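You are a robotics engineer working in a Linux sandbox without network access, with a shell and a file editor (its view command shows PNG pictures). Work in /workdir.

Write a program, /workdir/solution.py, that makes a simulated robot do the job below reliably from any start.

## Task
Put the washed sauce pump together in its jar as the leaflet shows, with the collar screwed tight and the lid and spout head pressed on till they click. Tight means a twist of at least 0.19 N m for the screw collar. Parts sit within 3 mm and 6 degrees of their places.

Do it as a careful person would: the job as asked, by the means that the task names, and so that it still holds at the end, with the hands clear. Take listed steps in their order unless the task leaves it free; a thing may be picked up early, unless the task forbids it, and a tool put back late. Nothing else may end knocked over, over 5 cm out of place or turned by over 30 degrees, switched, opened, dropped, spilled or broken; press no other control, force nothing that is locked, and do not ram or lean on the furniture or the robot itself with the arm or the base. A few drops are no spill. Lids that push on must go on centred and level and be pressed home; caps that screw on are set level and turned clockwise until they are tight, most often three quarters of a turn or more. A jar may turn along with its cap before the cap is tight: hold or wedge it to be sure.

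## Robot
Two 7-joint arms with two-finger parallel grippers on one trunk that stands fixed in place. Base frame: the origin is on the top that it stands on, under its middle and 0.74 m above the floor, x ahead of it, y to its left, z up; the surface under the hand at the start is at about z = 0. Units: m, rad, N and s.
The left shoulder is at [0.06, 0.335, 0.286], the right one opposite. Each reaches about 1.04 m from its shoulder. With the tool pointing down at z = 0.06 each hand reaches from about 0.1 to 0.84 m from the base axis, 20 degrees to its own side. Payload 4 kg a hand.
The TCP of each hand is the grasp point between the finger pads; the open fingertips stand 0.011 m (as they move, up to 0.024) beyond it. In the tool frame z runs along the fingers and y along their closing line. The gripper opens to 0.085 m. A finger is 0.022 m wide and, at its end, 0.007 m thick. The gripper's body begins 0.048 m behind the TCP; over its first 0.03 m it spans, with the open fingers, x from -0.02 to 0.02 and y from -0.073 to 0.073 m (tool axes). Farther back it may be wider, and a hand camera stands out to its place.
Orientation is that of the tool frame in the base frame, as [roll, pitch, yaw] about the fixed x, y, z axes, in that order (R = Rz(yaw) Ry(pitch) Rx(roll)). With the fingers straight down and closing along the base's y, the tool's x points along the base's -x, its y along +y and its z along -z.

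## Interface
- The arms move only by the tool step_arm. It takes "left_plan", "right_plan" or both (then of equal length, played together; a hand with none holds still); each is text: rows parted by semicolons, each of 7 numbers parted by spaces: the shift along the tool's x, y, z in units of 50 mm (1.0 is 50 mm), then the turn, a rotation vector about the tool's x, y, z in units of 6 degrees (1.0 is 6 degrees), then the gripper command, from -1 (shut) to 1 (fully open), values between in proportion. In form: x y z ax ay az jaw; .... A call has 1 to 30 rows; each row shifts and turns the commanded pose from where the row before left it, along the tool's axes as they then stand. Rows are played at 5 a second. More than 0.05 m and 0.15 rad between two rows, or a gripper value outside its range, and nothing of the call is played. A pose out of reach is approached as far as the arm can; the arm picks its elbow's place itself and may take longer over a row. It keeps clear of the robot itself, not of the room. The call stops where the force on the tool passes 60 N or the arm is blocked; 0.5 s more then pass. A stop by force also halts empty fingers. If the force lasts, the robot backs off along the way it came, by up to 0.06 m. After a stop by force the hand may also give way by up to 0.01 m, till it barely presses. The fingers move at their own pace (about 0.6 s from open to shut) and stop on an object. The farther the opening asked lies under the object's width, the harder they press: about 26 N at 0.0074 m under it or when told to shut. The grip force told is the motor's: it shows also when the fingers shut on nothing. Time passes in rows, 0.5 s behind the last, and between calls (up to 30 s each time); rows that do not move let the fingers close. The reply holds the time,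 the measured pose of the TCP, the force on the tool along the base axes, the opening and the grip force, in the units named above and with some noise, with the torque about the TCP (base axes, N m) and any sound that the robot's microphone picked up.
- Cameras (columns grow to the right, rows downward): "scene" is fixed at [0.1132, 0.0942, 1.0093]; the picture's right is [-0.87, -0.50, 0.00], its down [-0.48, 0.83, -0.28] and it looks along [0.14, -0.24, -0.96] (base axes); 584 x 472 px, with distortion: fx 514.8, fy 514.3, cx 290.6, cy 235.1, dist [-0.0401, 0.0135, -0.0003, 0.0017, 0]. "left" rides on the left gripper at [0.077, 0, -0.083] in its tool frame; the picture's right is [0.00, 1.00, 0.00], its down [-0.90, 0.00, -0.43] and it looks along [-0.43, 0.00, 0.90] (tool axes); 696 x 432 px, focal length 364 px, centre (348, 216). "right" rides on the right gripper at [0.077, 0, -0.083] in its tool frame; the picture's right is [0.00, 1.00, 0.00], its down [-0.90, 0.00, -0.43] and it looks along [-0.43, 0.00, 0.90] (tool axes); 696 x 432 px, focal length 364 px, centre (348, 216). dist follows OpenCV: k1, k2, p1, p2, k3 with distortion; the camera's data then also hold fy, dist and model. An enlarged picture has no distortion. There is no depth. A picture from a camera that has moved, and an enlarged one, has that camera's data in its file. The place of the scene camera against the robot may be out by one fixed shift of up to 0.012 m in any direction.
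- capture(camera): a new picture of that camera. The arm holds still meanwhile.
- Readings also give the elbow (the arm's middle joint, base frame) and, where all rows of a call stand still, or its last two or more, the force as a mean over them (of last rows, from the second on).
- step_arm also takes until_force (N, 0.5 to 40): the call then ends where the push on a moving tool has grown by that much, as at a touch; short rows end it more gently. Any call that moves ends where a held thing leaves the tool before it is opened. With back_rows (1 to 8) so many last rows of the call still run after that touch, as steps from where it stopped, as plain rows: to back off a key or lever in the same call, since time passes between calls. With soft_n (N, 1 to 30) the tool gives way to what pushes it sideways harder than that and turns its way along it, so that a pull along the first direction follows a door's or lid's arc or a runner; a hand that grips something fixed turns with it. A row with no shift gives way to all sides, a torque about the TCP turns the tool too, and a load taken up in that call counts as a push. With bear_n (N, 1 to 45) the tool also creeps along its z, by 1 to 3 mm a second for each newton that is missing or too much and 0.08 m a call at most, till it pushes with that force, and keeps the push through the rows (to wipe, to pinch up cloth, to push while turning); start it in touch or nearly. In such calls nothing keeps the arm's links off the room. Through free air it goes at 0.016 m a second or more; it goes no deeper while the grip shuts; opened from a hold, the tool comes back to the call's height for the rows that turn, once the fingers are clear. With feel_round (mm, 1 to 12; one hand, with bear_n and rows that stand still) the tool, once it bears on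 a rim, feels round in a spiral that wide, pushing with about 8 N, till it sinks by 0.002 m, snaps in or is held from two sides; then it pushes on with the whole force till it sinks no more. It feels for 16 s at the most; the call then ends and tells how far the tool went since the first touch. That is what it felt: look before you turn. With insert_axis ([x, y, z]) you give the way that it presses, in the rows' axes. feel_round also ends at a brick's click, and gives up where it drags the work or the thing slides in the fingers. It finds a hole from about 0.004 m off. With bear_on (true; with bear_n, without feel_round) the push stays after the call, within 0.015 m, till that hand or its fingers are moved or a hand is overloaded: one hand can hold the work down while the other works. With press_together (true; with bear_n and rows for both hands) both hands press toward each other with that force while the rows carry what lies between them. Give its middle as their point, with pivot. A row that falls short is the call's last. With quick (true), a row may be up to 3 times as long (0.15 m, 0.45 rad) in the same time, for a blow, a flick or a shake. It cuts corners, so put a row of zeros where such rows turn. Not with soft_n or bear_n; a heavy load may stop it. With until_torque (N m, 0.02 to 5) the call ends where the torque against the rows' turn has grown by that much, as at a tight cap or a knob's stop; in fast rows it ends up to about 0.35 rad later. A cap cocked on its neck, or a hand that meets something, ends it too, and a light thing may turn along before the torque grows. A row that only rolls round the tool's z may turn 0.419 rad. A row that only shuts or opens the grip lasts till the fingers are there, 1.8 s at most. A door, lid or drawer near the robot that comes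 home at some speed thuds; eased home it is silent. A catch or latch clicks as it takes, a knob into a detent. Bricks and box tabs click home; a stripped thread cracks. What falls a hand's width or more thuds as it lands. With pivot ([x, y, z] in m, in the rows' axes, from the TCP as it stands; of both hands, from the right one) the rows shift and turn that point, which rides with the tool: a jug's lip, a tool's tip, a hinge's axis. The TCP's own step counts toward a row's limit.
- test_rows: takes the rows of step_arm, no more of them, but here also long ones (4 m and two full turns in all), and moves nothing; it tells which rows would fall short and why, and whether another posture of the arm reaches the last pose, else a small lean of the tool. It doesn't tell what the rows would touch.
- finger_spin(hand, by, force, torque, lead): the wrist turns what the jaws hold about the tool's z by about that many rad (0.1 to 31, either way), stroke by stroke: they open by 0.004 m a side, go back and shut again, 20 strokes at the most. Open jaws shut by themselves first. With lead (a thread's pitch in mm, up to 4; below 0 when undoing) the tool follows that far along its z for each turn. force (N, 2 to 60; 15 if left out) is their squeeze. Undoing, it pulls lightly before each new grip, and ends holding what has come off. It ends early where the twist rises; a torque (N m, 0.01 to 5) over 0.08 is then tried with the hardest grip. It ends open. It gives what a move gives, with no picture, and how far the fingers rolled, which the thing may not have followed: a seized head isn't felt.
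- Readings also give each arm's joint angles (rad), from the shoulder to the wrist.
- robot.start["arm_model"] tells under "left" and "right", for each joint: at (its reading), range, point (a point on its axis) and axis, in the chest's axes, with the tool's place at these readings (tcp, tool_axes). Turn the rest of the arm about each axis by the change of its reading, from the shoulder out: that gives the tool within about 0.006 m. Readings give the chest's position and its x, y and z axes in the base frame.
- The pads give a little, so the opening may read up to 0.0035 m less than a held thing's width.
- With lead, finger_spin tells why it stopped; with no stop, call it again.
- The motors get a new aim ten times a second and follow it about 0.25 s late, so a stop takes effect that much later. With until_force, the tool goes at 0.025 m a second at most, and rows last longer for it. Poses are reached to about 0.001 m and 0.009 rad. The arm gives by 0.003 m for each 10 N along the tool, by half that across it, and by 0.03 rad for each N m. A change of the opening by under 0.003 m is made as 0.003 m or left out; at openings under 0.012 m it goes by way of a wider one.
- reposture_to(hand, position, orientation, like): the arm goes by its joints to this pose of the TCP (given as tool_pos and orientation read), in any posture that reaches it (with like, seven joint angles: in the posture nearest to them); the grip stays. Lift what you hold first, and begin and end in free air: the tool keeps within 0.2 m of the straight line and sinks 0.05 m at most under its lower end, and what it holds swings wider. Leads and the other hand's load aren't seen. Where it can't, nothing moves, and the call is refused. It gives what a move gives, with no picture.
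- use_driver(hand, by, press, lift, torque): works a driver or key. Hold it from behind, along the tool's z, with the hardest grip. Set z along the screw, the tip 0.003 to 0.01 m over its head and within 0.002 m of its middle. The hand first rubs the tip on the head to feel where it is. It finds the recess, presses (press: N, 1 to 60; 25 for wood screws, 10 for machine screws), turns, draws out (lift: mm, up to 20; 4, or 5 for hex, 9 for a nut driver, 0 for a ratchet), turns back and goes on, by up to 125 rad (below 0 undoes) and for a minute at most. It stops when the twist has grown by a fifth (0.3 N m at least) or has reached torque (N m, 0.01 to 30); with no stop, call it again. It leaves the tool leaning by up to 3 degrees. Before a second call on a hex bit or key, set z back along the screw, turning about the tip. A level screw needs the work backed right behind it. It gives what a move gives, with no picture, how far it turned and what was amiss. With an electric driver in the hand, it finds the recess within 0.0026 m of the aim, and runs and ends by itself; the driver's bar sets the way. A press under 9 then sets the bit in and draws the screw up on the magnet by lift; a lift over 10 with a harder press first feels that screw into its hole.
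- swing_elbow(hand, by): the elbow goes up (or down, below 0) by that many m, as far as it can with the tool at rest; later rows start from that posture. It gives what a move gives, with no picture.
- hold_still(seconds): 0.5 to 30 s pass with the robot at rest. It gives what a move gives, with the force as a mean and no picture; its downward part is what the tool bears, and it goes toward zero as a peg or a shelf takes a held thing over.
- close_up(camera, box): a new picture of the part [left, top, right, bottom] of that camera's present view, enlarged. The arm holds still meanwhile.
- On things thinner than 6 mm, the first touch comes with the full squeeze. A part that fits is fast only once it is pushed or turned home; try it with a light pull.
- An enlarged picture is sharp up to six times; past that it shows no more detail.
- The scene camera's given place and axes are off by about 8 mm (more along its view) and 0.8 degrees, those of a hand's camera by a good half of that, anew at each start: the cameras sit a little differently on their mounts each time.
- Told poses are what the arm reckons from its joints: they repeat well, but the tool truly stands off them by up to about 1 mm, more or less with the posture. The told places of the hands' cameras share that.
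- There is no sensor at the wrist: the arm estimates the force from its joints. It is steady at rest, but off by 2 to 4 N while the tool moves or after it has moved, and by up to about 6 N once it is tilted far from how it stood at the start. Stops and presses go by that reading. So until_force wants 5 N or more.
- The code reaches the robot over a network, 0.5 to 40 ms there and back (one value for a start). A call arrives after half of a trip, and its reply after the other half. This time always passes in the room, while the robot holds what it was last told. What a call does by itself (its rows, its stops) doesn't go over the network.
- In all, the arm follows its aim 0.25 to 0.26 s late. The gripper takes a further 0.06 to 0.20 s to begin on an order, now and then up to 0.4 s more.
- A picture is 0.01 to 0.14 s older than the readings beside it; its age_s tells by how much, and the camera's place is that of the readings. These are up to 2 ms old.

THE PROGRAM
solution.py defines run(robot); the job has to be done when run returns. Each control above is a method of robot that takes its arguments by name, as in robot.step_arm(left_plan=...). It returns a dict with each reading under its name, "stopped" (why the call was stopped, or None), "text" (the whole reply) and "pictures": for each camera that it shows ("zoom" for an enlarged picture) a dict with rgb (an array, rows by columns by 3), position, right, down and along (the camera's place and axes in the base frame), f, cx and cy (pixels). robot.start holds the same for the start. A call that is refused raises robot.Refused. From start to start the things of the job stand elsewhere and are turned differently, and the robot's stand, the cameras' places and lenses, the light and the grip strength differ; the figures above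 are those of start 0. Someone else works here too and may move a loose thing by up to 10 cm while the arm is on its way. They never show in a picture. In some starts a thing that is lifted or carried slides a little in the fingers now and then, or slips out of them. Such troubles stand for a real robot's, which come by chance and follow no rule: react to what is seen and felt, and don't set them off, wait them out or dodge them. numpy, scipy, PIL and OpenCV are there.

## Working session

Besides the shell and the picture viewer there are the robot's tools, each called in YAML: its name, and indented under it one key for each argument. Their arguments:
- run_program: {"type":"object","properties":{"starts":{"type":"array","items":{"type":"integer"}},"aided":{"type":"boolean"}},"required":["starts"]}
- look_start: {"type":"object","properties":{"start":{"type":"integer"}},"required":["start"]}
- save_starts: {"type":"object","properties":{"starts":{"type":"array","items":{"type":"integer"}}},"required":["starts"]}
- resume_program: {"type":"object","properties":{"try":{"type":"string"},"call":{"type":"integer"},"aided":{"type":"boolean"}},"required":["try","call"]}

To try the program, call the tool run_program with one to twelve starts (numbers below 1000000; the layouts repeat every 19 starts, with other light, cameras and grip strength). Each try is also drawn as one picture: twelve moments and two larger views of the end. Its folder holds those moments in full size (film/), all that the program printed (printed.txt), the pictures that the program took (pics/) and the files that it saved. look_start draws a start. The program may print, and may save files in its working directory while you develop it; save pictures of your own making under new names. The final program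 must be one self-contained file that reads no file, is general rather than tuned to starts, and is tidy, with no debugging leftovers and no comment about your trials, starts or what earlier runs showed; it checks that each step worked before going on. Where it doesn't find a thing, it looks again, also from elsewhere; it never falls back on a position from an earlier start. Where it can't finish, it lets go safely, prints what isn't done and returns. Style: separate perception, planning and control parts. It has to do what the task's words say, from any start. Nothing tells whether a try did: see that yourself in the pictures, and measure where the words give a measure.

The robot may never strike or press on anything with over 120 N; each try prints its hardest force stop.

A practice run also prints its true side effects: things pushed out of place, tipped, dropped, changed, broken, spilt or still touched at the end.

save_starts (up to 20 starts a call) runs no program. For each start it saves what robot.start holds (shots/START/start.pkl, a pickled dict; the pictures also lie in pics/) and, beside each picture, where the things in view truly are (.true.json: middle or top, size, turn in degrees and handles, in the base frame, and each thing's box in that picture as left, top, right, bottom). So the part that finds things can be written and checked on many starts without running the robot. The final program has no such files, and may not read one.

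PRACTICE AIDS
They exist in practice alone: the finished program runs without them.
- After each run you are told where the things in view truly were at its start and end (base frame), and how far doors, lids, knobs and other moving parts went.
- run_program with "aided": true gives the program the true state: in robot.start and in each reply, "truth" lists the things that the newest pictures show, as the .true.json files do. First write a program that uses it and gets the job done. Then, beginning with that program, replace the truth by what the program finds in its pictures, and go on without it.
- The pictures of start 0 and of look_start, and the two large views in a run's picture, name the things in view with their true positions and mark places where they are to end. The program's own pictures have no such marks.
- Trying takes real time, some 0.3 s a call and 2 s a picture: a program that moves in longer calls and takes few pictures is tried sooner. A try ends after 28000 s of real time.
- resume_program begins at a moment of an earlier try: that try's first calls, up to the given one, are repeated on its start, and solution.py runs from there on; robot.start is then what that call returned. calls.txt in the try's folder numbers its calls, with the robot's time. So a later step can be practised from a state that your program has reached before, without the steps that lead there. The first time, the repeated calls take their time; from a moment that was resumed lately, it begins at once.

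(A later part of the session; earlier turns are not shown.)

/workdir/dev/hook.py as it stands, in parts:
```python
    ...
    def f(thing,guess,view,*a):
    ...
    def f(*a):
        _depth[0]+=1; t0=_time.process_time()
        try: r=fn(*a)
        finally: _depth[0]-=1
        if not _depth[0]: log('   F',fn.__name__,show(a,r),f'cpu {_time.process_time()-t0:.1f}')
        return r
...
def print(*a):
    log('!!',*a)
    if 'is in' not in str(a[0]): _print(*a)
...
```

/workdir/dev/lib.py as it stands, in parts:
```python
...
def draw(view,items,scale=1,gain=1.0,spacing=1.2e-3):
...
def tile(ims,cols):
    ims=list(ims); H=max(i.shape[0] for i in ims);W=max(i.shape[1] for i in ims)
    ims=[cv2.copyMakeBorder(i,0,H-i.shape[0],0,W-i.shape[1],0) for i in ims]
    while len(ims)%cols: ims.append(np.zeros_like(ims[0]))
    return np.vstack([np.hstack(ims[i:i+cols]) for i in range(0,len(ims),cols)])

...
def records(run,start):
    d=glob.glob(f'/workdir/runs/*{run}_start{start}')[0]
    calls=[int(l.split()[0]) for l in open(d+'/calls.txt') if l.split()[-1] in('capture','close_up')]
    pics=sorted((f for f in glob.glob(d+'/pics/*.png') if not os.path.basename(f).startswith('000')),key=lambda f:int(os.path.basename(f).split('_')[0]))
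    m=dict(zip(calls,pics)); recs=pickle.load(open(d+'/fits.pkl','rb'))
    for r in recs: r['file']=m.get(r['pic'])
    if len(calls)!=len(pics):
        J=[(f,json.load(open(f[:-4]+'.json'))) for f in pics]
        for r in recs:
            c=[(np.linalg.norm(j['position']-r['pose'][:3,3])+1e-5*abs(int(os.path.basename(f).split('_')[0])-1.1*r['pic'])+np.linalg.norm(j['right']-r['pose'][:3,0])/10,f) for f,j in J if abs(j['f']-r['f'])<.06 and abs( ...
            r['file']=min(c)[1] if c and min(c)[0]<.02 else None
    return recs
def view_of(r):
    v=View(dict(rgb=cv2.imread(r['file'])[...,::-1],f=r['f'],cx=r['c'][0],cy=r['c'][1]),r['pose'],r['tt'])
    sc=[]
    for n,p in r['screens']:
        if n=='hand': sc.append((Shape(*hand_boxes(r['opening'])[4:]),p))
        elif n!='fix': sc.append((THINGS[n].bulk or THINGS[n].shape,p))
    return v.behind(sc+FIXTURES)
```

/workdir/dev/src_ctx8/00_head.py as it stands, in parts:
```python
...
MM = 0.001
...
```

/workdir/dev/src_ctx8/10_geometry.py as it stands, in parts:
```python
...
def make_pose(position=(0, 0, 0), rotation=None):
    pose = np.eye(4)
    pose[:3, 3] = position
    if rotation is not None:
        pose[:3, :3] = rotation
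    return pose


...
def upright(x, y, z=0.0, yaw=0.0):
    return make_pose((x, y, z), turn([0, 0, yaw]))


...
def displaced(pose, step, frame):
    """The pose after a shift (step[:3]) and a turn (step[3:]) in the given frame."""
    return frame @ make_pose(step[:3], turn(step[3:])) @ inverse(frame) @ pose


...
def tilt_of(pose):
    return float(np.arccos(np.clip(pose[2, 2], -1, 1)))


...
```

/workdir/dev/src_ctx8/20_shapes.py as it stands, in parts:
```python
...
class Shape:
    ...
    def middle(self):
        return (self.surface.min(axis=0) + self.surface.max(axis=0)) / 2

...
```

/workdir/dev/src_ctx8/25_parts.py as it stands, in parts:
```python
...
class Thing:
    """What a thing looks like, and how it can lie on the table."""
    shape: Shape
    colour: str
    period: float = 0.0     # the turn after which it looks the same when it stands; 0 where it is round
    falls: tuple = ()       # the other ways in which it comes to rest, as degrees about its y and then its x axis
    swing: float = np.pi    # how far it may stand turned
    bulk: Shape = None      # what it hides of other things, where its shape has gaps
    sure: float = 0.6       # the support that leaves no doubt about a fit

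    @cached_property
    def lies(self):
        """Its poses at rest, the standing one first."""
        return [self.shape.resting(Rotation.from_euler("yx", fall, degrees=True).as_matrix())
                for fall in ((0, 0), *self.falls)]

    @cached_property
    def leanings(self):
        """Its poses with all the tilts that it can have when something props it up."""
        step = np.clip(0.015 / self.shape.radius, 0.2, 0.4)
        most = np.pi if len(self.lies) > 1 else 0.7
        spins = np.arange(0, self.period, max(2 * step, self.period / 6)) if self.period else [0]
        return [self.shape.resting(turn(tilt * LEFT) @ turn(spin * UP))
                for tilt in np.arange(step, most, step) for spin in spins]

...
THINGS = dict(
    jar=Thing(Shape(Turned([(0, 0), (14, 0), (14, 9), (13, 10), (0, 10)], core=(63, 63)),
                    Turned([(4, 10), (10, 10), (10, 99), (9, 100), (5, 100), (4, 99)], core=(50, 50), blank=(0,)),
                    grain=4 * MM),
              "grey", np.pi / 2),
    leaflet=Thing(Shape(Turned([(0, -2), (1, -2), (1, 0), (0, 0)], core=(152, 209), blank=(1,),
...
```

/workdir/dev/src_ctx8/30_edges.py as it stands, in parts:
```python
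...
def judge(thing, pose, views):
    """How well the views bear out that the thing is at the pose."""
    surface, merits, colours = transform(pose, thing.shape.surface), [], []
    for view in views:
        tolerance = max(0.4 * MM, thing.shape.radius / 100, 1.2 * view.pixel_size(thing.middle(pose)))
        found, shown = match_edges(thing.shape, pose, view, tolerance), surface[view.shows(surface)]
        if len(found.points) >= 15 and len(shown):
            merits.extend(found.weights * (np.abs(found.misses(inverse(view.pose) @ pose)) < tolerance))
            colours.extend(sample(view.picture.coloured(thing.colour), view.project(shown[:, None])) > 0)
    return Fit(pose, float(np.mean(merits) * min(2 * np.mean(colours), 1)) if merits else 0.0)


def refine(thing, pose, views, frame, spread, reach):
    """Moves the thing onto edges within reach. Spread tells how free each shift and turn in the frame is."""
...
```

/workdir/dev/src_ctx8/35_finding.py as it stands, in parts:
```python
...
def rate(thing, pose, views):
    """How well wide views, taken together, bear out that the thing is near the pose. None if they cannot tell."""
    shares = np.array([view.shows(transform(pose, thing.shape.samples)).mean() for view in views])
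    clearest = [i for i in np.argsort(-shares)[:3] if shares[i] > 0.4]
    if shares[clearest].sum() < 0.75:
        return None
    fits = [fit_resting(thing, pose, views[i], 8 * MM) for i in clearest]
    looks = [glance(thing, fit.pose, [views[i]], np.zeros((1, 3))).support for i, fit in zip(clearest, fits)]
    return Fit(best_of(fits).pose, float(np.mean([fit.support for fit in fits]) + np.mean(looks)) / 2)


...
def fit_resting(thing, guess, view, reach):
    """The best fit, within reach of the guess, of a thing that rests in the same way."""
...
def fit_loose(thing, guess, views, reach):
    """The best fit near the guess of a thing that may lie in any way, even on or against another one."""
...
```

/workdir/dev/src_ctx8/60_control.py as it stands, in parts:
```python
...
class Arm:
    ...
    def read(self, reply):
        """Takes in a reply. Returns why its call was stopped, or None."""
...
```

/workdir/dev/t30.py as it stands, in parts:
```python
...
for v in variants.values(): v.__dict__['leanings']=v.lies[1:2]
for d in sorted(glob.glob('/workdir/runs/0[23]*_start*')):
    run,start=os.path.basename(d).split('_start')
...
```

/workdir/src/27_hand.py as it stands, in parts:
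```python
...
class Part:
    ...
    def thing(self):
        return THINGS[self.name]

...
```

```bash
cd /workdir && export OMP_NUM_THREADS=1 && cat > /tmp/x.py <<'EOF'
exec(open('/workdir/dev/lib.py').read())
th=THINGS['spring']; rng=np.random.default_rng(0); ims=[]
for a in sys.argv[2:]:
    run,start,pic=a.split(':'); recs=[r for r in records(run,start) if r['kind'] in('first','fit_loose')]
    i=[i for i,r in enumerate(recs) if r['pic']==int(pic)][0]; r1,r2=recs[i-1],recs[i]; V=[view_of(r1),view_of(r2)]; c=np.array(r1['truth']['centre']); p0=r2['fit'][0]
    fr=upright(*th.middle(p0),np.arctan2(p0[1,2],p0[0,2])); print(a,r1['truth'])
    for vs in ([V[0]],[V[1]],V):
        F=[]
        for k in range(90):
            p=displaced(p0,(rng.uniform(-4,4)*MM,rng.uniform(-2.5,2.5)*MM,rng.uniform(-1,3)*MM,rng.uniform(-3.14,3.14),0,rng.uniform(-.08,.08)),fr)
            F.append(refine(th,p,vs,make_pose(th.middle(p)),3*[0.005]+3*[0.2],2*MM))
        F.sort(key=lambda f:-f.support)
        print(len(vs),[f"{f.support:.2f} {np.round((th.middle(f.pose)-c)*1e3,1)} yaw {np.degrees(np.arctan2(f.pose[1,2],f.pose[0,2])):.1f} tilt {np.degrees(tilt_of(f.pose)):.1f}" for f in F[:2]],np.round([f.support for f in F[2:12]],2),flush=True)
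        if len(vs)==1: ims.append(draw(vs[0],[(th.shape,F[0].pose)],1.4))
    print(' old yaw',np.degrees(np.arctan2(p0[1,2],p0[0,2])))
cv2.imwrite(sys.argv[1],tile(ims,2))
EOF
(python3 /tmp/x.py v/ov.png 030:44:412 030:44:971 > /tmp/a.txt & python3 /tmp/x.py v/ov2.png 027:45:365 027:39:413 > /tmp/b.txt; wait); cat /tmp/a.txt /tmp/b.txt
```

```text
030:44:412 {'name': 'pump spring', 'centre': [0.183, -0.068, 0.013], 'size': [0.024, 0.024, 0.058], 'yaw': -14.0, 'tilt': 90, 'foot_top_z': [-0.003, 0.028]}
1 ['0.31 [ 0.4  2.3 -2.1] yaw -104.5 tilt 88.5', '0.30 [ 1.1  4.6 -1. ] yaw -104.5 tilt 89.2'] [0.29 0.28 0.27 0.26 0.26 0.26 0.26 0.25 0.25 0.25]
1 ['0.42 [3.4 0.4 3.5] yaw -103.7 tilt 87.9', '0.40 [ 2.6  2.6 -0.2] yaw -104.4 tilt 89.9'] [0.4  0.37 0.34 0.33 0.33 0.33 0.32 0.29 0.29 0.29]
2 ['0.31 [2.3 2.5 0.4] yaw -104.2 tilt 90.3', '0.31 [ 1.3  3.7 -1.7] yaw -104.2 tilt 89.5'] [0.3  0.29 0.28 0.28 0.28 0.28 0.27 0.27 0.27 0.27]
 old yaw -104.58492412249689
030:44:971 {'name': 'pump spring', 'centre': [0.201, -0.18, 0.013], 'size': [0.024, 0.024, 0.058], 'yaw': 106.0, 'tilt': 90, 'foot_top_z': [-0.003, 0.028]}
1 ['0.34 [ 0.1  2.9 -2.9] yaw 15.2 tilt 89.7', '0.33 [-0.   3.  -2.9] yaw 15.5 tilt 90.2'] [0.32 0.32 0.32 0.32 0.31 0.31 0.31 0.3  0.3  0.3 ]
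1 ['0.55 [ 2.3  3.3 -2.1] yaw 15.5 tilt 89.8', '0.52 [ 2.   2.9 -1.7] yaw 15.5 tilt 89.7'] [0.51 0.5  0.49 0.48 0.47 0.47 0.47 0.46 0.46 0.46]
2 ['0.37 [ 2.8  2.9 -1.2] yaw 15.3 tilt 90.0', '0.37 [ 2.9  3.1 -1.1] yaw 15.2 tilt 89.6'] [0.36 0.36 0.35 0.35 0.35 0.34 0.34 0.34 0.34 0.34]
 old yaw 15.34479521961863
027:45:365 {'name': 'pump spring', 'centre': [0.137, 0.081, 0.013], 'size': [0.024, 0.024, 0.058], 'yaw': -142.0, 'tilt': 90, 'foot_top_z': [-0.004, 0.029]}
1 ['0.37 [ 0.5  0.9 -1.6] yaw 128.3 tilt 89.7', '0.37 [ 0.5  0.9 -1.7] yaw 128.2 tilt 89.3'] [0.36 0.36 0.35 0.35 0.34 0.32 0.32 0.32 0.32 0.32]
1 ['0.30 [-1.3  0.2 -1.6] yaw 128.5 tilt 89.9', '0.30 [-1.2  0.8 -0.7] yaw 128.3 tilt 90.0'] [0.29 0.29 0.28 0.27 0.27 0.26 0.26 0.25 0.25 0.25]
2 ['0.35 [ 0.6  0.9 -1. ] yaw 128.2 tilt 89.7', '0.34 [ 0.6  0.8 -1. ] yaw 128.2 tilt 89.8'] [0.3  0.28 0.28 0.28 0.28 0.27 0.27 0.26 0.26 0.26]
 old yaw 128.34758859964364
027:39:413 {'name': 'pump spring', 'centre': [0.481, -0.085, 0.013], 'size': [0.024, 0.024, 0.058], 'yaw': -139.0, 'tilt': 90, 'foot_top_z': [-0.002, 0.027]}
1 ['0.54 [ 1.1 -2.  -0.2] yaw 130.4 tilt 89.8', '0.51 [-1.   0.4 -0.8] yaw 130.5 tilt 89.9'] [0.5  0.5  0.5  0.5  0.5  0.5  0.49 0.49 0.49 0.49]
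1 ['0.29 [ 3.3 -2.2 -3.5] yaw 130.1 tilt 91.6', '0.29 [ 3.4 -2.3 -3.7] yaw 130.3 tilt 91.6'] [0.28 0.28 0.28 0.27 0.27 0.26 0.26 0.26 0.26 0.25]
2 ['0.45 [-1.   0.4 -1. ] yaw 130.5 tilt 90.1', '0.44 [ 0.6 -1.6 -1.1] yaw 130.5 tilt 90.7'] [0.43 0.43 0.42 0.41 0.41 0.4  0.39 0.39 0.38 0.38]
 old yaw 130.41325794637558
```

View /workdir/v/ov.png

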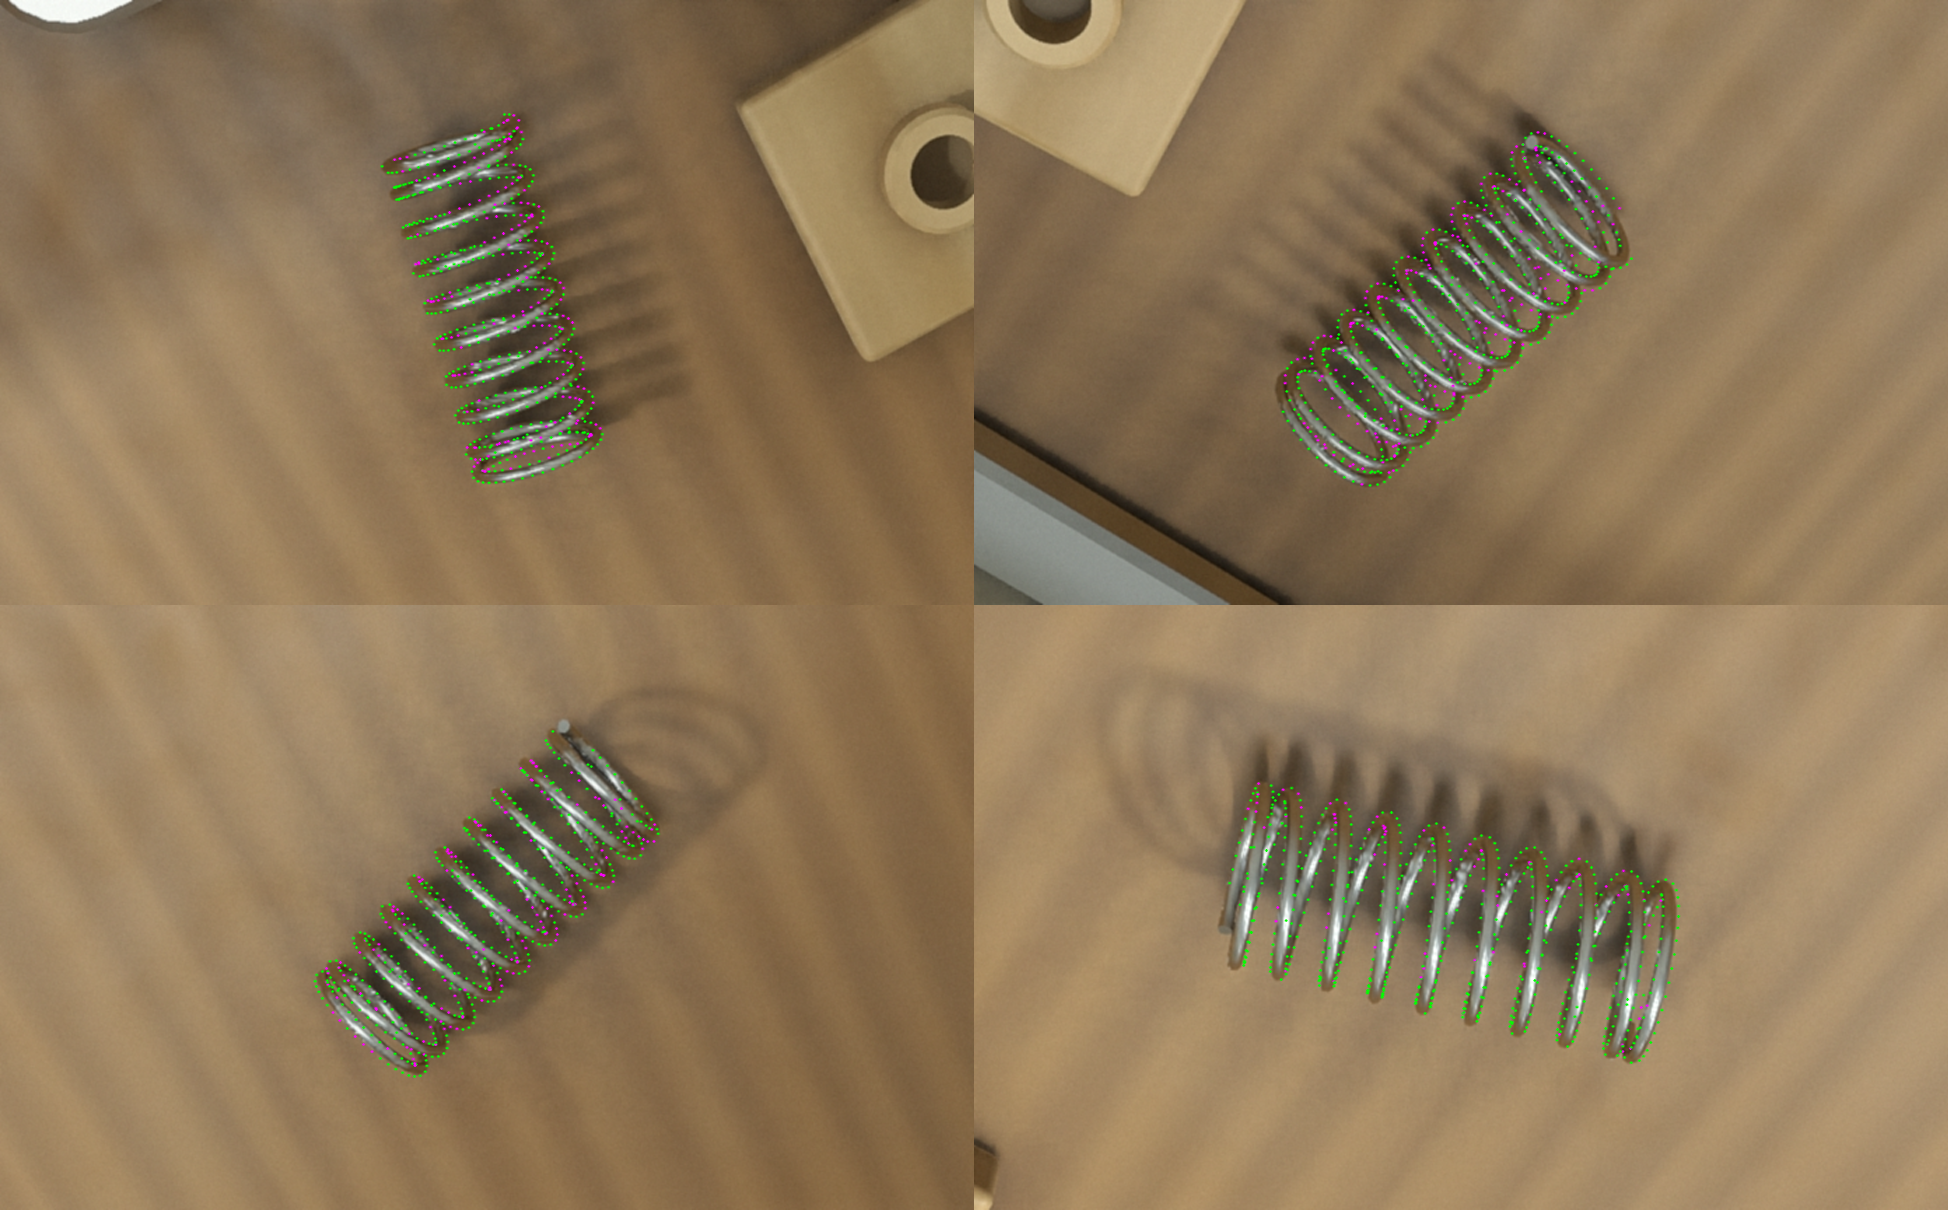

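```bash
cd /workdir && export OMP_NUM_THREADS=1 && python3 - <<'EOF'
p='src/30_edges.py'; s=open(p).read()
s=s.replace("np.mean(merits) * min(2 * np.mean(colours), 1))","np.mean(merits) * min(np.mean(colours) / thing.share, 1))")
open(p,'w').write(s)
p='src/25_parts.py'; s=open(p).read()
s=s.replace('''    sure: float = 0.6  ''','''    share: float = 0.5      # how much of it, at the least, shows its colour
    sure: float = 0.6  ''')
open(p,'w').write(s)
EOF
cat > dev/t31.py <<'EOF'
from lib import *
from dataclasses import replace
mod,rem=int(sys.argv[1]),int(sys.argv[2]); k=0
th=THINGS['spring']; t2=replace(th,share=0.25); th.__dict__['leanings']=t2.__dict__['leanings']=th.lies[1:2]
for d in sorted(glob.glob('/workdir/runs/0[23]*_start*')):
    run,start=os.path.basename(d).split('_start')
    if int(run)<24 or not os.path.exists(d+'/fits.pkl'): continue
    R=records(run,start); seen={}
    for i,r in enumerate(R):
        if r['name']!='spring' or not r['truth'] or not r['file'] or r['kind'] not in('fit_loose','fit_resting'): continue
        c=np.array(r['truth']['centre']); off=np.linalg.norm(th.middle(r['guess'])-c)>0.028; key=(tuple(c),r['kind'],off)
        seen[key]=seen.get(key,0)+1
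        if seen[key]>(6 if off else 2): continue
        k+=1
        if k%mod!=rem: continue
        if r['kind']=='fit_loose':
            if not R[i-1]['file']: continue
            f=fit_loose(t2,r['guess'],[view_of(R[i-1]),view_of(r)],0.015)
        else: f=fit_resting(t2,r['guess'],view_of(r),*r['extra'])
        e=np.linalg.norm(th.middle(f.pose)-c)*1e3
        print('FALSE' if e>8 else 'TRUE',f"{f.support:.2f} old {r['fit'][1]:.2f}",r['kind'],'tilt',r['truth']['tilt'],f'err {e:.1f}',run,start,r['pic'],flush=True)
EOF
cd dev && (timeout 560 python3 t31.py 2 0 > /tmp/a.txt & timeout 560 python3 t31.py 2 1 > /tmp/b.txt; wait); cat /tmp/a.txt /tmp/b.txt | grep TRUE | sort -k2 -n | head -22;  cat /tmp/a.txt /tmp/b.txt | grep FALSE | sort -k2 -rn | head -12; cat /tmp/a.txt /tmp/b.txt | cut -d' ' -f1 | sort | uniq -c
```

```text
TRUE 0.40 old 0.31 fit_loose tilt 90 err 3.7 030 44 1108
TRUE 0.45 old 0.33 fit_loose tilt 90 err 2.3 027 45 365
TRUE 0.46 old 0.32 fit_loose tilt 90 err 2.8 027 45 397
TRUE 0.46 old 0.37 fit_loose tilt 90 err 3.5 027 43 410
TRUE 0.47 old 0.40 fit_loose tilt 90 err 4.2 030 44 971
TRUE 0.48 old 0.43 fit_loose tilt 90 err 2.2 027 39 413
TRUE 0.49 old 0.33 fit_loose tilt 90 err 3.7 030 44 412
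TRUE 0.49 old 0.46 fit_loose tilt 90 err 2.4 027 43 416
TRUE 0.50 old 0.30 fit_loose tilt 90 err 2.4 027 45 358
TRUE 0.51 old 0.48 fit_resting tilt 90 err 1.6 027 39 420
TRUE 0.51 old 0.51 fit_loose tilt 90 err 2.6 030 58 342
TRUE 0.52 old 0.28 fit_resting tilt 90 err 1.1 030 44 570
TRUE 0.52 old 0.42 fit_loose tilt 90 err 1.6 030 57 583
TRUE 0.53 old 0.44 fit_loose tilt 90 err 1.2 030 60 346
TRUE 0.53 old 0.50 fit_loose tilt 90 err 1.1 027 46 392
TRUE 0.53 old 0.53 fit_resting tilt 0 err 4.9 029 50 345
TRUE 0.54 old 0.30 fit_resting tilt 90 err 1.4 030 44 764
TRUE 0.54 old 0.48 fit_loose tilt 90 err 1.6 027 43 375
TRUE 0.54 old 0.54 fit_loose tilt 180 err 1.7 027 39 440
TRUE 0.55 old 0.48 fit_resting tilt 90 err 1.4 030 58 350
TRUE 0.55 old 0.55 fit_loose tilt 0 err 1.4 024 39 369
TRUE 0.55 old 0.55 fit_loose tilt 0 err 2.4 027 39 354
FALSE 0.52 old 0.52 fit_loose tilt 0 err 16.2 030 44 354
FALSE 0.50 old 0.50 fit_resting tilt 0 err 17.3 030 44 361
FALSE 0.45 old 0.45 fit_resting tilt 0 err 17.1 030 44 364
FALSE 0.43 old 0.37 fit_loose tilt 90 err 10.8 030 44 444
FALSE 0.41 old 0.40 fit_loose tilt 90 err 13.5 027 43 368
FALSE 0.34 old 0.18 fit_loose tilt 90 err 25.3 027 46 358
FALSE 0.33 old 0.25 fit_loose tilt 90 err 11.5 027 46 445
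FALSE 0.28 old 0.21 fit_loose tilt 90 err 17.9 027 43 403
FALSE 0.27 old 0.27 fit_loose tilt 90 err 150.1 030 44 639
FALSE 0.20 old 0.19 fit_loose tilt 90 err 250.9 030 44 1121
FALSE 0.16 old 0.16 fit_loose tilt 90 err 148.9 030 57 576
FALSE 0.16 old 0.08 fit_loose tilt 90 err 23.3 030 60 339
     22 FALSE
    152 TRUE
```

```bash
cd /workdir && wc -l src/*.py && cat src/25_parts.py
```

```text
   28 src/00_head.py
  106 src/10_geometry.py
  202 src/20_shapes.py
  106 src/25_parts.py
   68 src/27_hand.py
  248 src/30_edges.py
  203 src/35_finding.py
  284 src/50_planning.py
  134 src/60_control.py
  227 src/70_bench.py
  335 src/80_job.py
 1941 total

# ======================================================================================
# The things of the job. Each has its origin under its axis, where it meets the table when it stands.
# ======================================================================================

@dataclass
class Thing:
    """What a thing looks like, and how it can lie on the table."""
    shape: Shape
    colour: str
    period: float = 0.0     # the turn after which it looks the same when it stands; 0 where it is round
    falls: tuple = ()       # the other ways in which it comes to rest, as degrees about its y and then its x axis
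    swing: float = np.pi    # how far it may stand turned
    bulk: Shape = None      # what it hides of other things, where its shape has gaps
    share: float = 0.5      # how much of it, at the least, shows its colour
    sure: float = 0.6       # the support that leaves no doubt about a fit

    @cached_property
    def lies(self):
        """Its poses at rest, the standing one first."""
        return [self.shape.resting(Rotation.from_euler("yx", fall, degrees=True).as_matrix())
                for fall in ((0, 0), *self.falls)]

    @cached_property
    def leanings(self):
        """Its poses with all the tilts that it can have when something props it up."""
        step = np.clip(0.015 / self.shape.radius, 0.2, 0.4)
        most = np.pi if len(self.lies) > 1 else 0.7
        spins = np.arange(0, self.period, max(2 * step, self.period / 6)) if self.period else [0]
        return [self.shape.resting(turn(tilt * LEFT) @ turn(spin * UP))
                for tilt in np.arange(step, most, step) for spin in spins]

    @property
    def credible(self):
        """The least support with which a fit is believed."""
        return 0.75 * self.sure

    @property
    def coarse_step(self):
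        """The step at which a wide view is searched for it."""
        return float(np.clip(self.shape.radius / 9, 2.5 * MM, 8 * MM))

    def middle(self, pose):
        return transform(pose, self.shape.middle)

    def top(self, pose):
        return transform(pose, 2 * self.shape.middle[2] * UP)

    def on_table(self, pose):
        """The pose in which it would come to rest on the table, straight under the given one."""
        axis = pose[:3, 2]
        tilt = min(map(tilt_of, self.lies), key=lambda tilt: abs(tilt - tilt_of(pose)))
        rotation = turn((tilt - tilt_of(pose)) * unit(np.cross(UP, axis))) @ pose[:3, :3]
        return shifted(self.shape.resting(rotation), self.middle(pose) * (1, 1, 0))


def lying_along(start, direction):
    """A frame at start (in mm) whose z axis runs in the given direction of the y-z plane."""
    return make_pose(np.array(start) * MM, turn([np.arctan2(-direction[0], direction[1]), 0, 0]))


ON_SIDE, OVERTURNED = (90, 0), (180, 0)
THINGS = dict(
    jar=Thing(Shape(Turned([(0, 0), (14, 0), (14, 9), (13, 10), (0, 10)], core=(63, 63)),
                    Turned([(4, 10), (10, 10), (10, 99), (9, 100), (5, 100), (4, 99)], core=(50, 50), blank=(0,)),
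                    grain=4 * MM),
              "grey", np.pi / 2),
    leaflet=Thing(Shape(Turned([(0, -2), (1, -2), (1, 0), (0, 0)], core=(152, 209), blank=(1,),
                               frame=make_pose((0.0765, 0, 0.1335), turn([0, -np.radians(60), 0]))), grain=0.012),
                  "grey", 2 * np.pi, swing=0.4),
    lid=Thing(Shape(Turned([(0, 8), (11, 8), (11, 12), (9, 14), (0, 14)], core=(50, 50), hole=16.3),
                    Turned([(1, 0), (3.5, 0), (3.5, 8), (1, 8)], core=(50, 50)),
                    Turned([(16.3, 8), (22.2, 8), (22.2, 14), (22.2, 33), (21.2, 34), (18.3, 34), (16.3, 32)],
                           blank=(0, 1))),
              "grey", np.pi / 2, ((65, 0),)),
    spout=Thing(Shape(Turned([(8.6, 0), (18, 0), (19, 1), (19, 30), (17, 32), (0, 32), (0, 14), (6, 14), (6, 2.5)]),
                      Turned([(0, 0), (5.2, 0), (5.2, 60), (0, 60)], frame=lying_along((0, -18, 22), (-1, 0)),
                             blank=(1, 2)),
                      Turned([(0, 0), (5.2, 0), (5.2, 13), (0, 13)], frame=lying_along((0, -80.5, 20), (-0.45, -0.9)),
                             blank=(1,))),
                "red", 2 * np.pi, ((90, 9), (-90, 9), OVERTURNED)),
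    bush=Thing(Shape(Turned([(8.6, 0), (11.4, 0), (12.4, 1), (12.4, 8), (20.4, 8), (20.4, 16.6), (20, 17),
                             (6.8, 17), (6.4, 16.6), (6.4, 2.2)])),
               "blue", 0, (ON_SIDE, OVERTURNED)),
    ring=Thing(Shape(Turned([(8.6, 0), (13.5, 0), (13.9, 0.4), (13.9, 15.6), (13.5, 16), (8.6, 16),
                             (6.7, 14.1), (6.7, 1.9)])),
               "yellow", 0, (ON_SIDE,)),
    collar=Thing(Shape(Turned([(23, 0), (28, 0), (28, 34.5), (26.5, 36), (10.3, 36), (9.8, 35.5), (9.8, 32),
                               (23, 32)])),
                 "grey", 0, (ON_SIDE, OVERTURNED)),
    barrel=Thing(Shape(Turned([(0, 0), (13, 0), (16, 3), (16, 114), (21, 114), (21, 121.6), (20.6, 122),
                               (15, 122), (13, 120), (13, 10), (0, 10)], blank=(9,))),
                 "grey", 0, ((87.5, 0),)),
    rest=Thing(Shape(Turned([(0, 0), (1, 0), (1, 10), (0, 10)], core=(24, 24)),
                     Turned([(5.5, 10), (9.3, 10), (9.3, 20), (5.5, 20)], blank=(0,))),
               "plain", np.pi / 2),
    spring=Thing(Shape(Coil(11, 1, [(0, 1), (1, 3), (9, 55), (10, 57)])), "grey", 2 * np.pi, (ON_SIDE,),
                 bulk=Shape(Turned([(10, 0), (12, 0), (12, 58), (10, 58)])), sure=0.42),
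    plunger=Thing(Shape(Turned([(0, 0), (10.4, 0), (12.4, 2), (12.4, 16), (6, 16), (6, 94.2), (4.2, 96), (0, 96)])),
                  "plain", 0, ((94.7, 0),), sure=0.55),
    ball=Thing(Shape(Sphere(9)), "plain"),
)

POST = Shape(Turned([(0, 0), (52, 0), (52, 300), (0, 300)]), grain=0.01)
TRUNK = Shape(Turned([(0, 0), (65, 0), (65, 300), (0, 300)]), grain=0.01)
FIXTURES = [(POST, upright(0.06, 0.335)), (POST, upright(0.06, -0.335)), (TRUNK, upright(0, 0))]
```

```bash
cd /workdir && cat src/00_head.py src/10_geometry.py src/20_shapes.py src/27_hand.py
```

```text
"""Puts the sauce pump together in its jar, in the order of the leaflet.

The file has five parts: geometry, the shapes of the things, perception, planning and control.
The job itself comes last. Units are m, rad and N, and poses are 4 x 4 matrices in the base frame.
"""
import re
from copy import copy
from dataclasses import dataclass
from functools import cached_property, lru_cache
from itertools import product

import cv2
import numpy as np
from scipy.optimize import least_squares
from scipy.spatial import cKDTree
from scipy.spatial.transform import Rotation

MM = 0.001
AHEAD, LEFT, UP = np.eye(3)


class Trouble(Exception):
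    """A step did not work out; the message says why."""


class DeadEnd(Exception):
    """The job cannot go on; the message says why."""


# ======================================================================================
# Geometry
# ======================================================================================

def make_pose(position=(0, 0, 0), rotation=None):
    pose = np.eye(4)
    pose[:3, 3] = position
    if rotation is not None:
        pose[:3, :3] = rotation
    return pose


def turn(rotvec):
    return Rotation.from_rotvec(rotvec).as_matrix()


def rotvec_of(rotation):
    return Rotation.from_matrix(rotation).as_rotvec()


def turn_onto(start, end):
    """The least rotation that takes one unit vector onto another."""
    axis = np.cross(start, end)
    return turn(unit(axis) * np.arctan2(np.linalg.norm(axis), start @ end))


def upright(x, y, z=0.0, yaw=0.0):
    return make_pose((x, y, z), turn([0, 0, yaw]))


def inverse(pose):
    return make_pose(-pose[:3, :3].T @ pose[:3, 3], pose[:3, :3].T)


def transform(pose, points):
    return np.asarray(points) @ pose[:3, :3].T + pose[:3, 3]


def shifted(pose, shift):
    return make_pose(pose[:3, 3] + shift, pose[:3, :3])


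def raised(pose, height):
    return shifted(pose, height * UP)


def turned(pose, angle, centre=None):
    """The pose after a turn about the vertical through the centre, or through its own origin."""
    return displaced(pose, [0, 0, 0, 0, 0, angle], make_pose(pose[:3, 3] if centre is None else centre))


def displaced(pose, step, frame):
    """The pose after a shift (step[:3]) and a turn (step[3:]) in the given frame."""
    return frame @ make_pose(step[:3], turn(step[3:])) @ inverse(frame) @ pose


def blend(start, end, share):
    rotation = start[:3, :3] @ turn(share * rotvec_of(start[:3, :3].T @ end[:3, :3]))
    return make_pose((1 - share) * start[:3, 3] + share * end[:3, 3], rotation)


def distance(a, b):
    return float(np.linalg.norm(a[:3, 3] - b[:3, 3]))


def ground_distance(a, b):
    return float(np.linalg.norm(a[:2, 3] - b[:2, 3]))


def angle_between(a, b):
    return float(np.linalg.norm(rotvec_of(a[:3, :3].T @ b[:3, :3])))


def yaw_of(pose):
    return float(np.arctan2(pose[1, 0], pose[0, 0]))


def tilt_of(pose):
    return float(np.arccos(np.clip(pose[2, 2], -1, 1)))


def is_standing(pose):
    return tilt_of(pose) < 0.5


def is_overturned(pose):
    return tilt_of(pose) > np.pi - 0.5


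def wrap(angle, period=2 * np.pi):
    return (angle + period / 2) % period - period / 2


def unit(vectors):
    return vectors / np.maximum(np.linalg.norm(vectors, axis=-1, keepdims=True), 1e-12)


def heading(yaw):
    return np.array([np.cos(yaw), np.sin(yaw), 0.0])


def tool_pose(position, yaw, pitch=0.0):
    """Fingers down, the hand's camera looking towards yaw; pitch swings the fingers that way too."""
    return make_pose(position, turn([0, 0, yaw]) @ turn([0, -pitch, 0]) @ np.diag([-1.0, 1.0, -1.0]))

# ======================================================================================
# Shapes: what the things and the hands look like
# ======================================================================================

class Box:
    """A box between two corners."""

    def __init__(self, corner, opposite):
        self.low, self.high = np.minimum(corner, opposite), np.maximum(corner, opposite)

    @cached_property
    def corners(self):
        return np.array(list(product(*zip(self.low, self.high))))

    def gap(self, points):
        return np.linalg.norm(np.maximum(np.maximum(self.low - points, points - self.high), 0), axis=-1)

    def entry(self, points, eye):
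        """How far from each point its line to the eye enters the box; infinite where it misses."""
        rays = unit(eye - points) + 1e-12
        first, second = (self.low - points) / rays, (self.high - points) / rays
        enters, leaves = np.maximum(np.minimum(first, second).max(axis=1), 0), np.maximum(first, second).min(axis=1)
        return np.where((leaves > enters) & (enters < np.linalg.norm(eye - points, axis=1)), enters, np.inf)

    def hides(self, points, eye):
        return np.isfinite(self.entry(points, eye)) & (self.gap(eye) > 0)


class Turned:
    """A solid swept round its z axis from a closed profile of (radius, height) in mm.

    With a core, the profile runs round a rectangle of these half widths, which rounds its corners,
    and hole is the radius of a bore through that rectangle.
    The profile's corners are the edges that a camera sees, but for those listed as blank.
    """
    CELL = 0.1 * MM
    RAY_STEPS = np.cumsum(np.minimum(0.3 * MM * 1.15 ** np.arange(64), 2.5 * MM))

    def __init__(self, profile, core=(0, 0), hole=0, frame=None, blank=()):
        self.profile, self.core, self.hole = np.array(profile, float) * MM, np.array(core) * MM, hole * MM
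        self.frame = np.eye(4) if frame is None else frame
        self.corners = [corner for i, corner in enumerate(self.profile) if corner[0] > 0 and i not in blank]
        (_, bottom), (radius, top) = self.profile.min(axis=0), self.profile.max(axis=0)
        self.bounds = Box((*(-self.core - radius), bottom), (*(self.core + radius), top))
        self.floor = bottom - 2 * self.CELL
        cells = np.rint((self.profile - [0, self.floor]) / self.CELL).astype(np.int32)
        section = cv2.fillPoly(np.zeros(cells.max(axis=0)[::-1] + 3, np.uint8), [cells], 1)
        self.section = cv2.erode(section, np.ones((3, 3), np.uint8))

    def contains(self, local):
        radius = np.linalg.norm(np.maximum(np.abs(local[..., :2]) - self.core, 0), axis=-1)
        rows = np.clip((local[..., 2] - self.floor) / self.CELL + 0.5, 0, self.section.shape[0] - 1)
        columns = np.minimum(radius / self.CELL + 0.5, self.section.shape[1] - 1)
        inside = self.section[rows.astype(int), columns.astype(int)] > 0
        return inside & (np.hypot(local[..., 0], local[..., 1]) > self.hole) if self.hole else inside

    def hides(self, points, eye):
        points, eye = transform(inverse(self.frame), points), transform(inverse(self.frame), eye)
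        entry = self.bounds.entry(points, eye)
        hidden = np.isfinite(entry)
        lengths = entry[hidden, None] + self.RAY_STEPS
        along_rays = points[hidden, None] + unit(eye - points[hidden])[:, None] * lengths[..., None]
        hidden[hidden] = self.contains(along_rays).any(axis=1)
        return hidden

    def loop(self, radius, height, spacing):
        """Points and tangents all round the solid at one point of its profile."""
        count = 4 * max(2, int(np.ceil(radius * np.pi / 2 / spacing)))
        angles = (np.arange(count) + 0.5) * 2 * np.pi / count
        outward = np.stack([np.cos(angles), np.sin(angles)], axis=1)
        points = radius * outward + self.core * np.sign(outward)
        for side in np.array([[1, 0], [0, 1], [-1, 0], [0, -1]]):
            half = abs(self.core @ side[::-1])
            run = np.linspace(-half, half, int(2 * half / spacing) + 2)[1:-1, None]
            points = np.vstack([points, side * (self.core + radius) + run * side[::-1]])
            outward = np.vstack([outward, np.tile(side, (len(run), 1))])
        tangents = np.stack([-outward[:, 1], outward[:, 0], np.zeros(len(points))], axis=1)
        return np.column_stack([points, np.full(len(points), height)]), tangents

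    def outlines(self, eye, spacing):
        """The straight outlines of the round walls, as seen from the eye."""
        lines = []
        for (radius, bottom), (next_radius, top) in zip(self.profile, self.profile[1:]):
            if radius == next_radius > 0 and top - bottom > spacing and np.hypot(*eye[:2]) > 1.2 * radius:
                heights = np.arange(bottom + spacing / 2, top, spacing)
                for sign in (-1, 1):
                    angle = np.arctan2(eye[1], eye[0]) + sign * np.arccos(radius / np.hypot(*eye[:2]))
                    lines.append((radius * heading(angle) + np.outer(heights, UP), np.tile(UP, (len(heights), 1))))
        return lines

    def edges(self, eye, spacing):
        lines = [self.loop(radius, height, spacing) for radius, height in self.corners]
        if not self.core.any():
            lines += self.outlines(transform(inverse(self.frame), eye), spacing)
        return [(transform(self.frame, points), tangents @ self.frame[:3, :3].T) for points, tangents in lines]

    def surface(self, spacing):
        parts = []
        for start, end in zip(self.profile, np.roll(self.profile, -1, axis=0)):
            count = int(np.linalg.norm(end - start) / spacing) + 1
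            parts += [self.loop(*corner, spacing)[0] for corner in np.linspace(start, end, count, endpoint=False)
                      if corner[0] > 0]
        across = [np.linspace(-half, half, int(2 * half / spacing) + 1) for half in self.core]
        parts += [np.array(list(product(*across, [height]))) for radius, height in self.profile if radius == 0]
        return transform(self.frame, np.vstack(parts))


class Sphere(Turned):
    """A polished ball that rests on z = 0. Besides its outline it shows the horizon, mirrored."""

    def __init__(self, radius):
        angles = np.linspace(0, np.pi, 25)
        super().__init__(radius * np.stack([np.sin(angles), 1 - np.cos(angles)], axis=1))
        self.radius = radius * MM

    def edges(self, eye, spacing):
        sight = eye - self.radius * UP
        sine = self.radius / np.linalg.norm(sight)
        frame = make_pose(self.radius * UP, turn_onto(UP, unit(sight)))
        points, tangents = self.loop(self.radius * np.sqrt(1 - sine ** 2), self.radius * sine, spacing)
        normals = unit(unit(sight) + unit(self.loop(self.radius, 0, spacing)[0]))
        return [(transform(frame, points), tangents @ frame[:3, :3].T),
                (self.radius * (UP + normals), unit(np.roll(normals, -1, axis=0) - np.roll(normals, 1, axis=0)))]


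class Coil(Turned):
    """A right-handed spring of round wire; rises lists (turns, height in mm) along the wire."""

    def __init__(self, radius, wire, rises):
        self.turns, heights = np.array(rises, float).T
        top = heights[-1] + wire
        super().__init__([(radius - wire, 0), (radius + wire, 0), (radius + wire, top), (radius - wire, top)])
        self.radius, self.wire, self.heights = radius * MM, wire * MM, heights * MM

    def contains(self, local):
        share = np.arctan2(local[..., 1], local[..., 0]) / (2 * np.pi) % 1
        nearest = np.rint(np.interp(local[..., 2], self.heights, self.turns) - share) + share
        above = local[..., 2] - np.interp(nearest, self.turns, self.heights)
        return np.hypot(np.hypot(local[..., 0], local[..., 1]) - self.radius, above) < 0.8 * self.wire

    def edges(self, eye, spacing):
        turns = np.arange(0, self.turns[-1], 1.5 * spacing / (2 * np.pi * self.radius))
        line = np.column_stack([self.radius * np.cos(2 * np.pi * turns), self.radius * np.sin(2 * np.pi * turns),
                                np.interp(turns, self.turns, self.heights)])
        tangents = unit(np.gradient(line, axis=0))
        across = self.wire * unit(np.cross(tangents, eye - line))
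        return [(line + across, tangents), (line - across, tangents)]


class Shape:
    """One or more solids in a common frame. Grain is the spacing of the points that stand for its surface."""

    def __init__(self, *solids, grain=3 * MM):
        self.solids, self.grain = solids, grain

    def hides(self, points, eye):
        """Which points lie behind this shape, as seen from the eye."""
        return np.any([solid.hides(points, eye) for solid in self.solids], axis=0)

    def edges(self, eye, spacing):
        """Points and tangents of the edges that the eye sees."""
        lines = [line for solid in self.solids for line in solid.edges(eye, spacing * self.grain / (3 * MM))]
        points, tangents = (np.vstack(part) for part in zip(*lines))
        seen = ~self.hides(points, eye)
        return points[seen], tangents[seen]

    @cached_property
    def surface(self):
        points = np.vstack([solid.surface(self.grain) for solid in self.solids])
        return points[np.unique(np.rint(points / self.grain), axis=0, return_index=True)[1]]

    @cached_property
    def middle(self):
        return (self.surface.min(axis=0) + self.surface.max(axis=0)) / 2

    @cached_property
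    def radius(self):
        return float(np.linalg.norm(self.surface - self.middle, axis=1).max())

    @cached_property
    def samples(self):
        """A few dozen points from all over the surface."""
        return self.surface[np.linspace(0, len(self.surface) - 1, 40).astype(int)]

    def heights(self, pose):
        """The lowest and the highest z of the shape at the pose."""
        heights = transform(pose, self.surface)[:, 2]
        return heights.min(), heights.max()

    def resting(self, rotation):
        """The pose in which the shape, turned like this, rests on z = 0 with its middle over the origin."""
        pose = make_pose(-rotation @ self.middle, rotation)
        return raised(pose, -self.heights(pose)[0])


def hidden_from(eye, points, screens):
    """Which points lie behind one of the screens, a list of (shape, pose)."""
    hidden = np.zeros(len(points), bool)
    for shape, pose in screens:
        to_shape = inverse(pose)
        hidden[~hidden] = shape.hides(transform(to_shape, points[~hidden]), transform(to_shape, eye))
    return hidden
HAND_CAMERA = np.array([0.077, 0, -0.083])


def fingertip(opening):
    """How far the fingertips stand beyond the TCP."""
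    return float(np.sqrt(0.05715 ** 2 - (opening / 2 - 0.0054) ** 2)) - 0.0325


def hand_boxes(opening):
    """Boxes round the hand and the wrist, in the tool frame."""
    tip, half = fingertip(opening), opening / 2
    boxes = [Box((-0.02, -0.038, -0.08), (0.02, 0.038, -0.048)),
             Box((-0.056, -0.045, -0.15), (0.045, 0.045, -0.076)),
             Box((0.04, -0.022, -0.12), (0.098, 0.022, -0.074)),
             Box((-0.05, -0.05, -0.36), (0.09, 0.05, -0.145))]
    for side in (-1, 1):
        boxes += [Box((-0.011, side * half, tip - 0.006), (0.011, side * (half + 0.0075), tip)),
                  Box((-0.011, side * half, tip - 0.045), (0.011, side * (half + 0.015), tip - 0.006)),
                  Box((-0.02, side * max(half - 0.012, 0.007), -0.08), (0.02, side * (half + 0.035), tip - 0.045)),
                  Box((-0.014, side * 0.03, -0.097), (0.014, side * (0.052 + half / 2), tip - 0.052)),
                  Box((-0.014, side * 0.03, -0.097), (0.014, side * (0.065 + half / 5), tip - 0.071))]
    return boxes


@dataclass
class Part:
    """How one part goes in, and how it is held."""
    name: str
    host: str               # the thing whose top it is aimed at
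    seat: float             # the height at which it comes to rest there
    width: float            # where the fingers hold it when it stands
    hold: float             # how far over its bottom the fingertips are then
    waist: float = 0.0      # where they hold it after a fall
    places: tuple = ()      # the places along its axis that have this width, the best first
    press: float = None     # the opening with which the fingertips can press on its top
    snaps: bool = False
    hides_host: bool = False    # from the camera of the hand that holds it there
    thread: float = 0.0     # how far it is screwed down from its seat
    covers: tuple = None    # for a polished part that sinks into the barrel: a circle there that it then hides

    @property
    def thing(self):
        return THINGS[self.name]

    @property
    def home(self):
        return self.seat - self.thread

    @property
    def may_drop(self):
        """How high over the table it may be let go. A slender part would topple."""
        width, _, height = np.ptp(self.thing.shape.surface, axis=0)
        return 0.015 if height < width else MM


PARTS = (
    Part("lid", "jar", 0.092, 0.0444, 0.018, waist=0.0444, places=(0.026,), press=0.032, snaps=True,
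         hides_host=True),
    Part("barrel", "lid", 0.014, 0.042, 0.108, waist=0.032, places=(0.075, 0.055, 0.092, 0.035), press=0.028),
    Part("ball", "barrel", 0.020, 0.018, 0.002, covers=(0.004, 0.006)),
    Part("spring", "barrel", 0.040, 0.024, 0.043, waist=0.024, places=(0.036, 0.022), covers=(0.0113, 0.026)),
    Part("plunger", "barrel", 0.098, 0.012, 0.078, waist=0.012, places=(0.062, 0.045, 0.08), press=0.0),
    Part("bush", "plunger", 0.128, 0.0408, 0.005, waist=0.0408, places=(0.012,), press=0.018),
    Part("collar", "lid", 0.123, 0.056, 0.020, waist=0.056, places=(0.018,), press=0.032, thread=0.009),
    Part("ring", "plunger", 0.150, 0.0278, 0.003, waist=0.0278, places=(0.008,), press=0.015),
    Part("spout", "plunger", 0.180, 0.038, 0.012, waist=0.038, places=(0.008, 0.002), press=0.0, snaps=True,
         hides_host=True),
)
```

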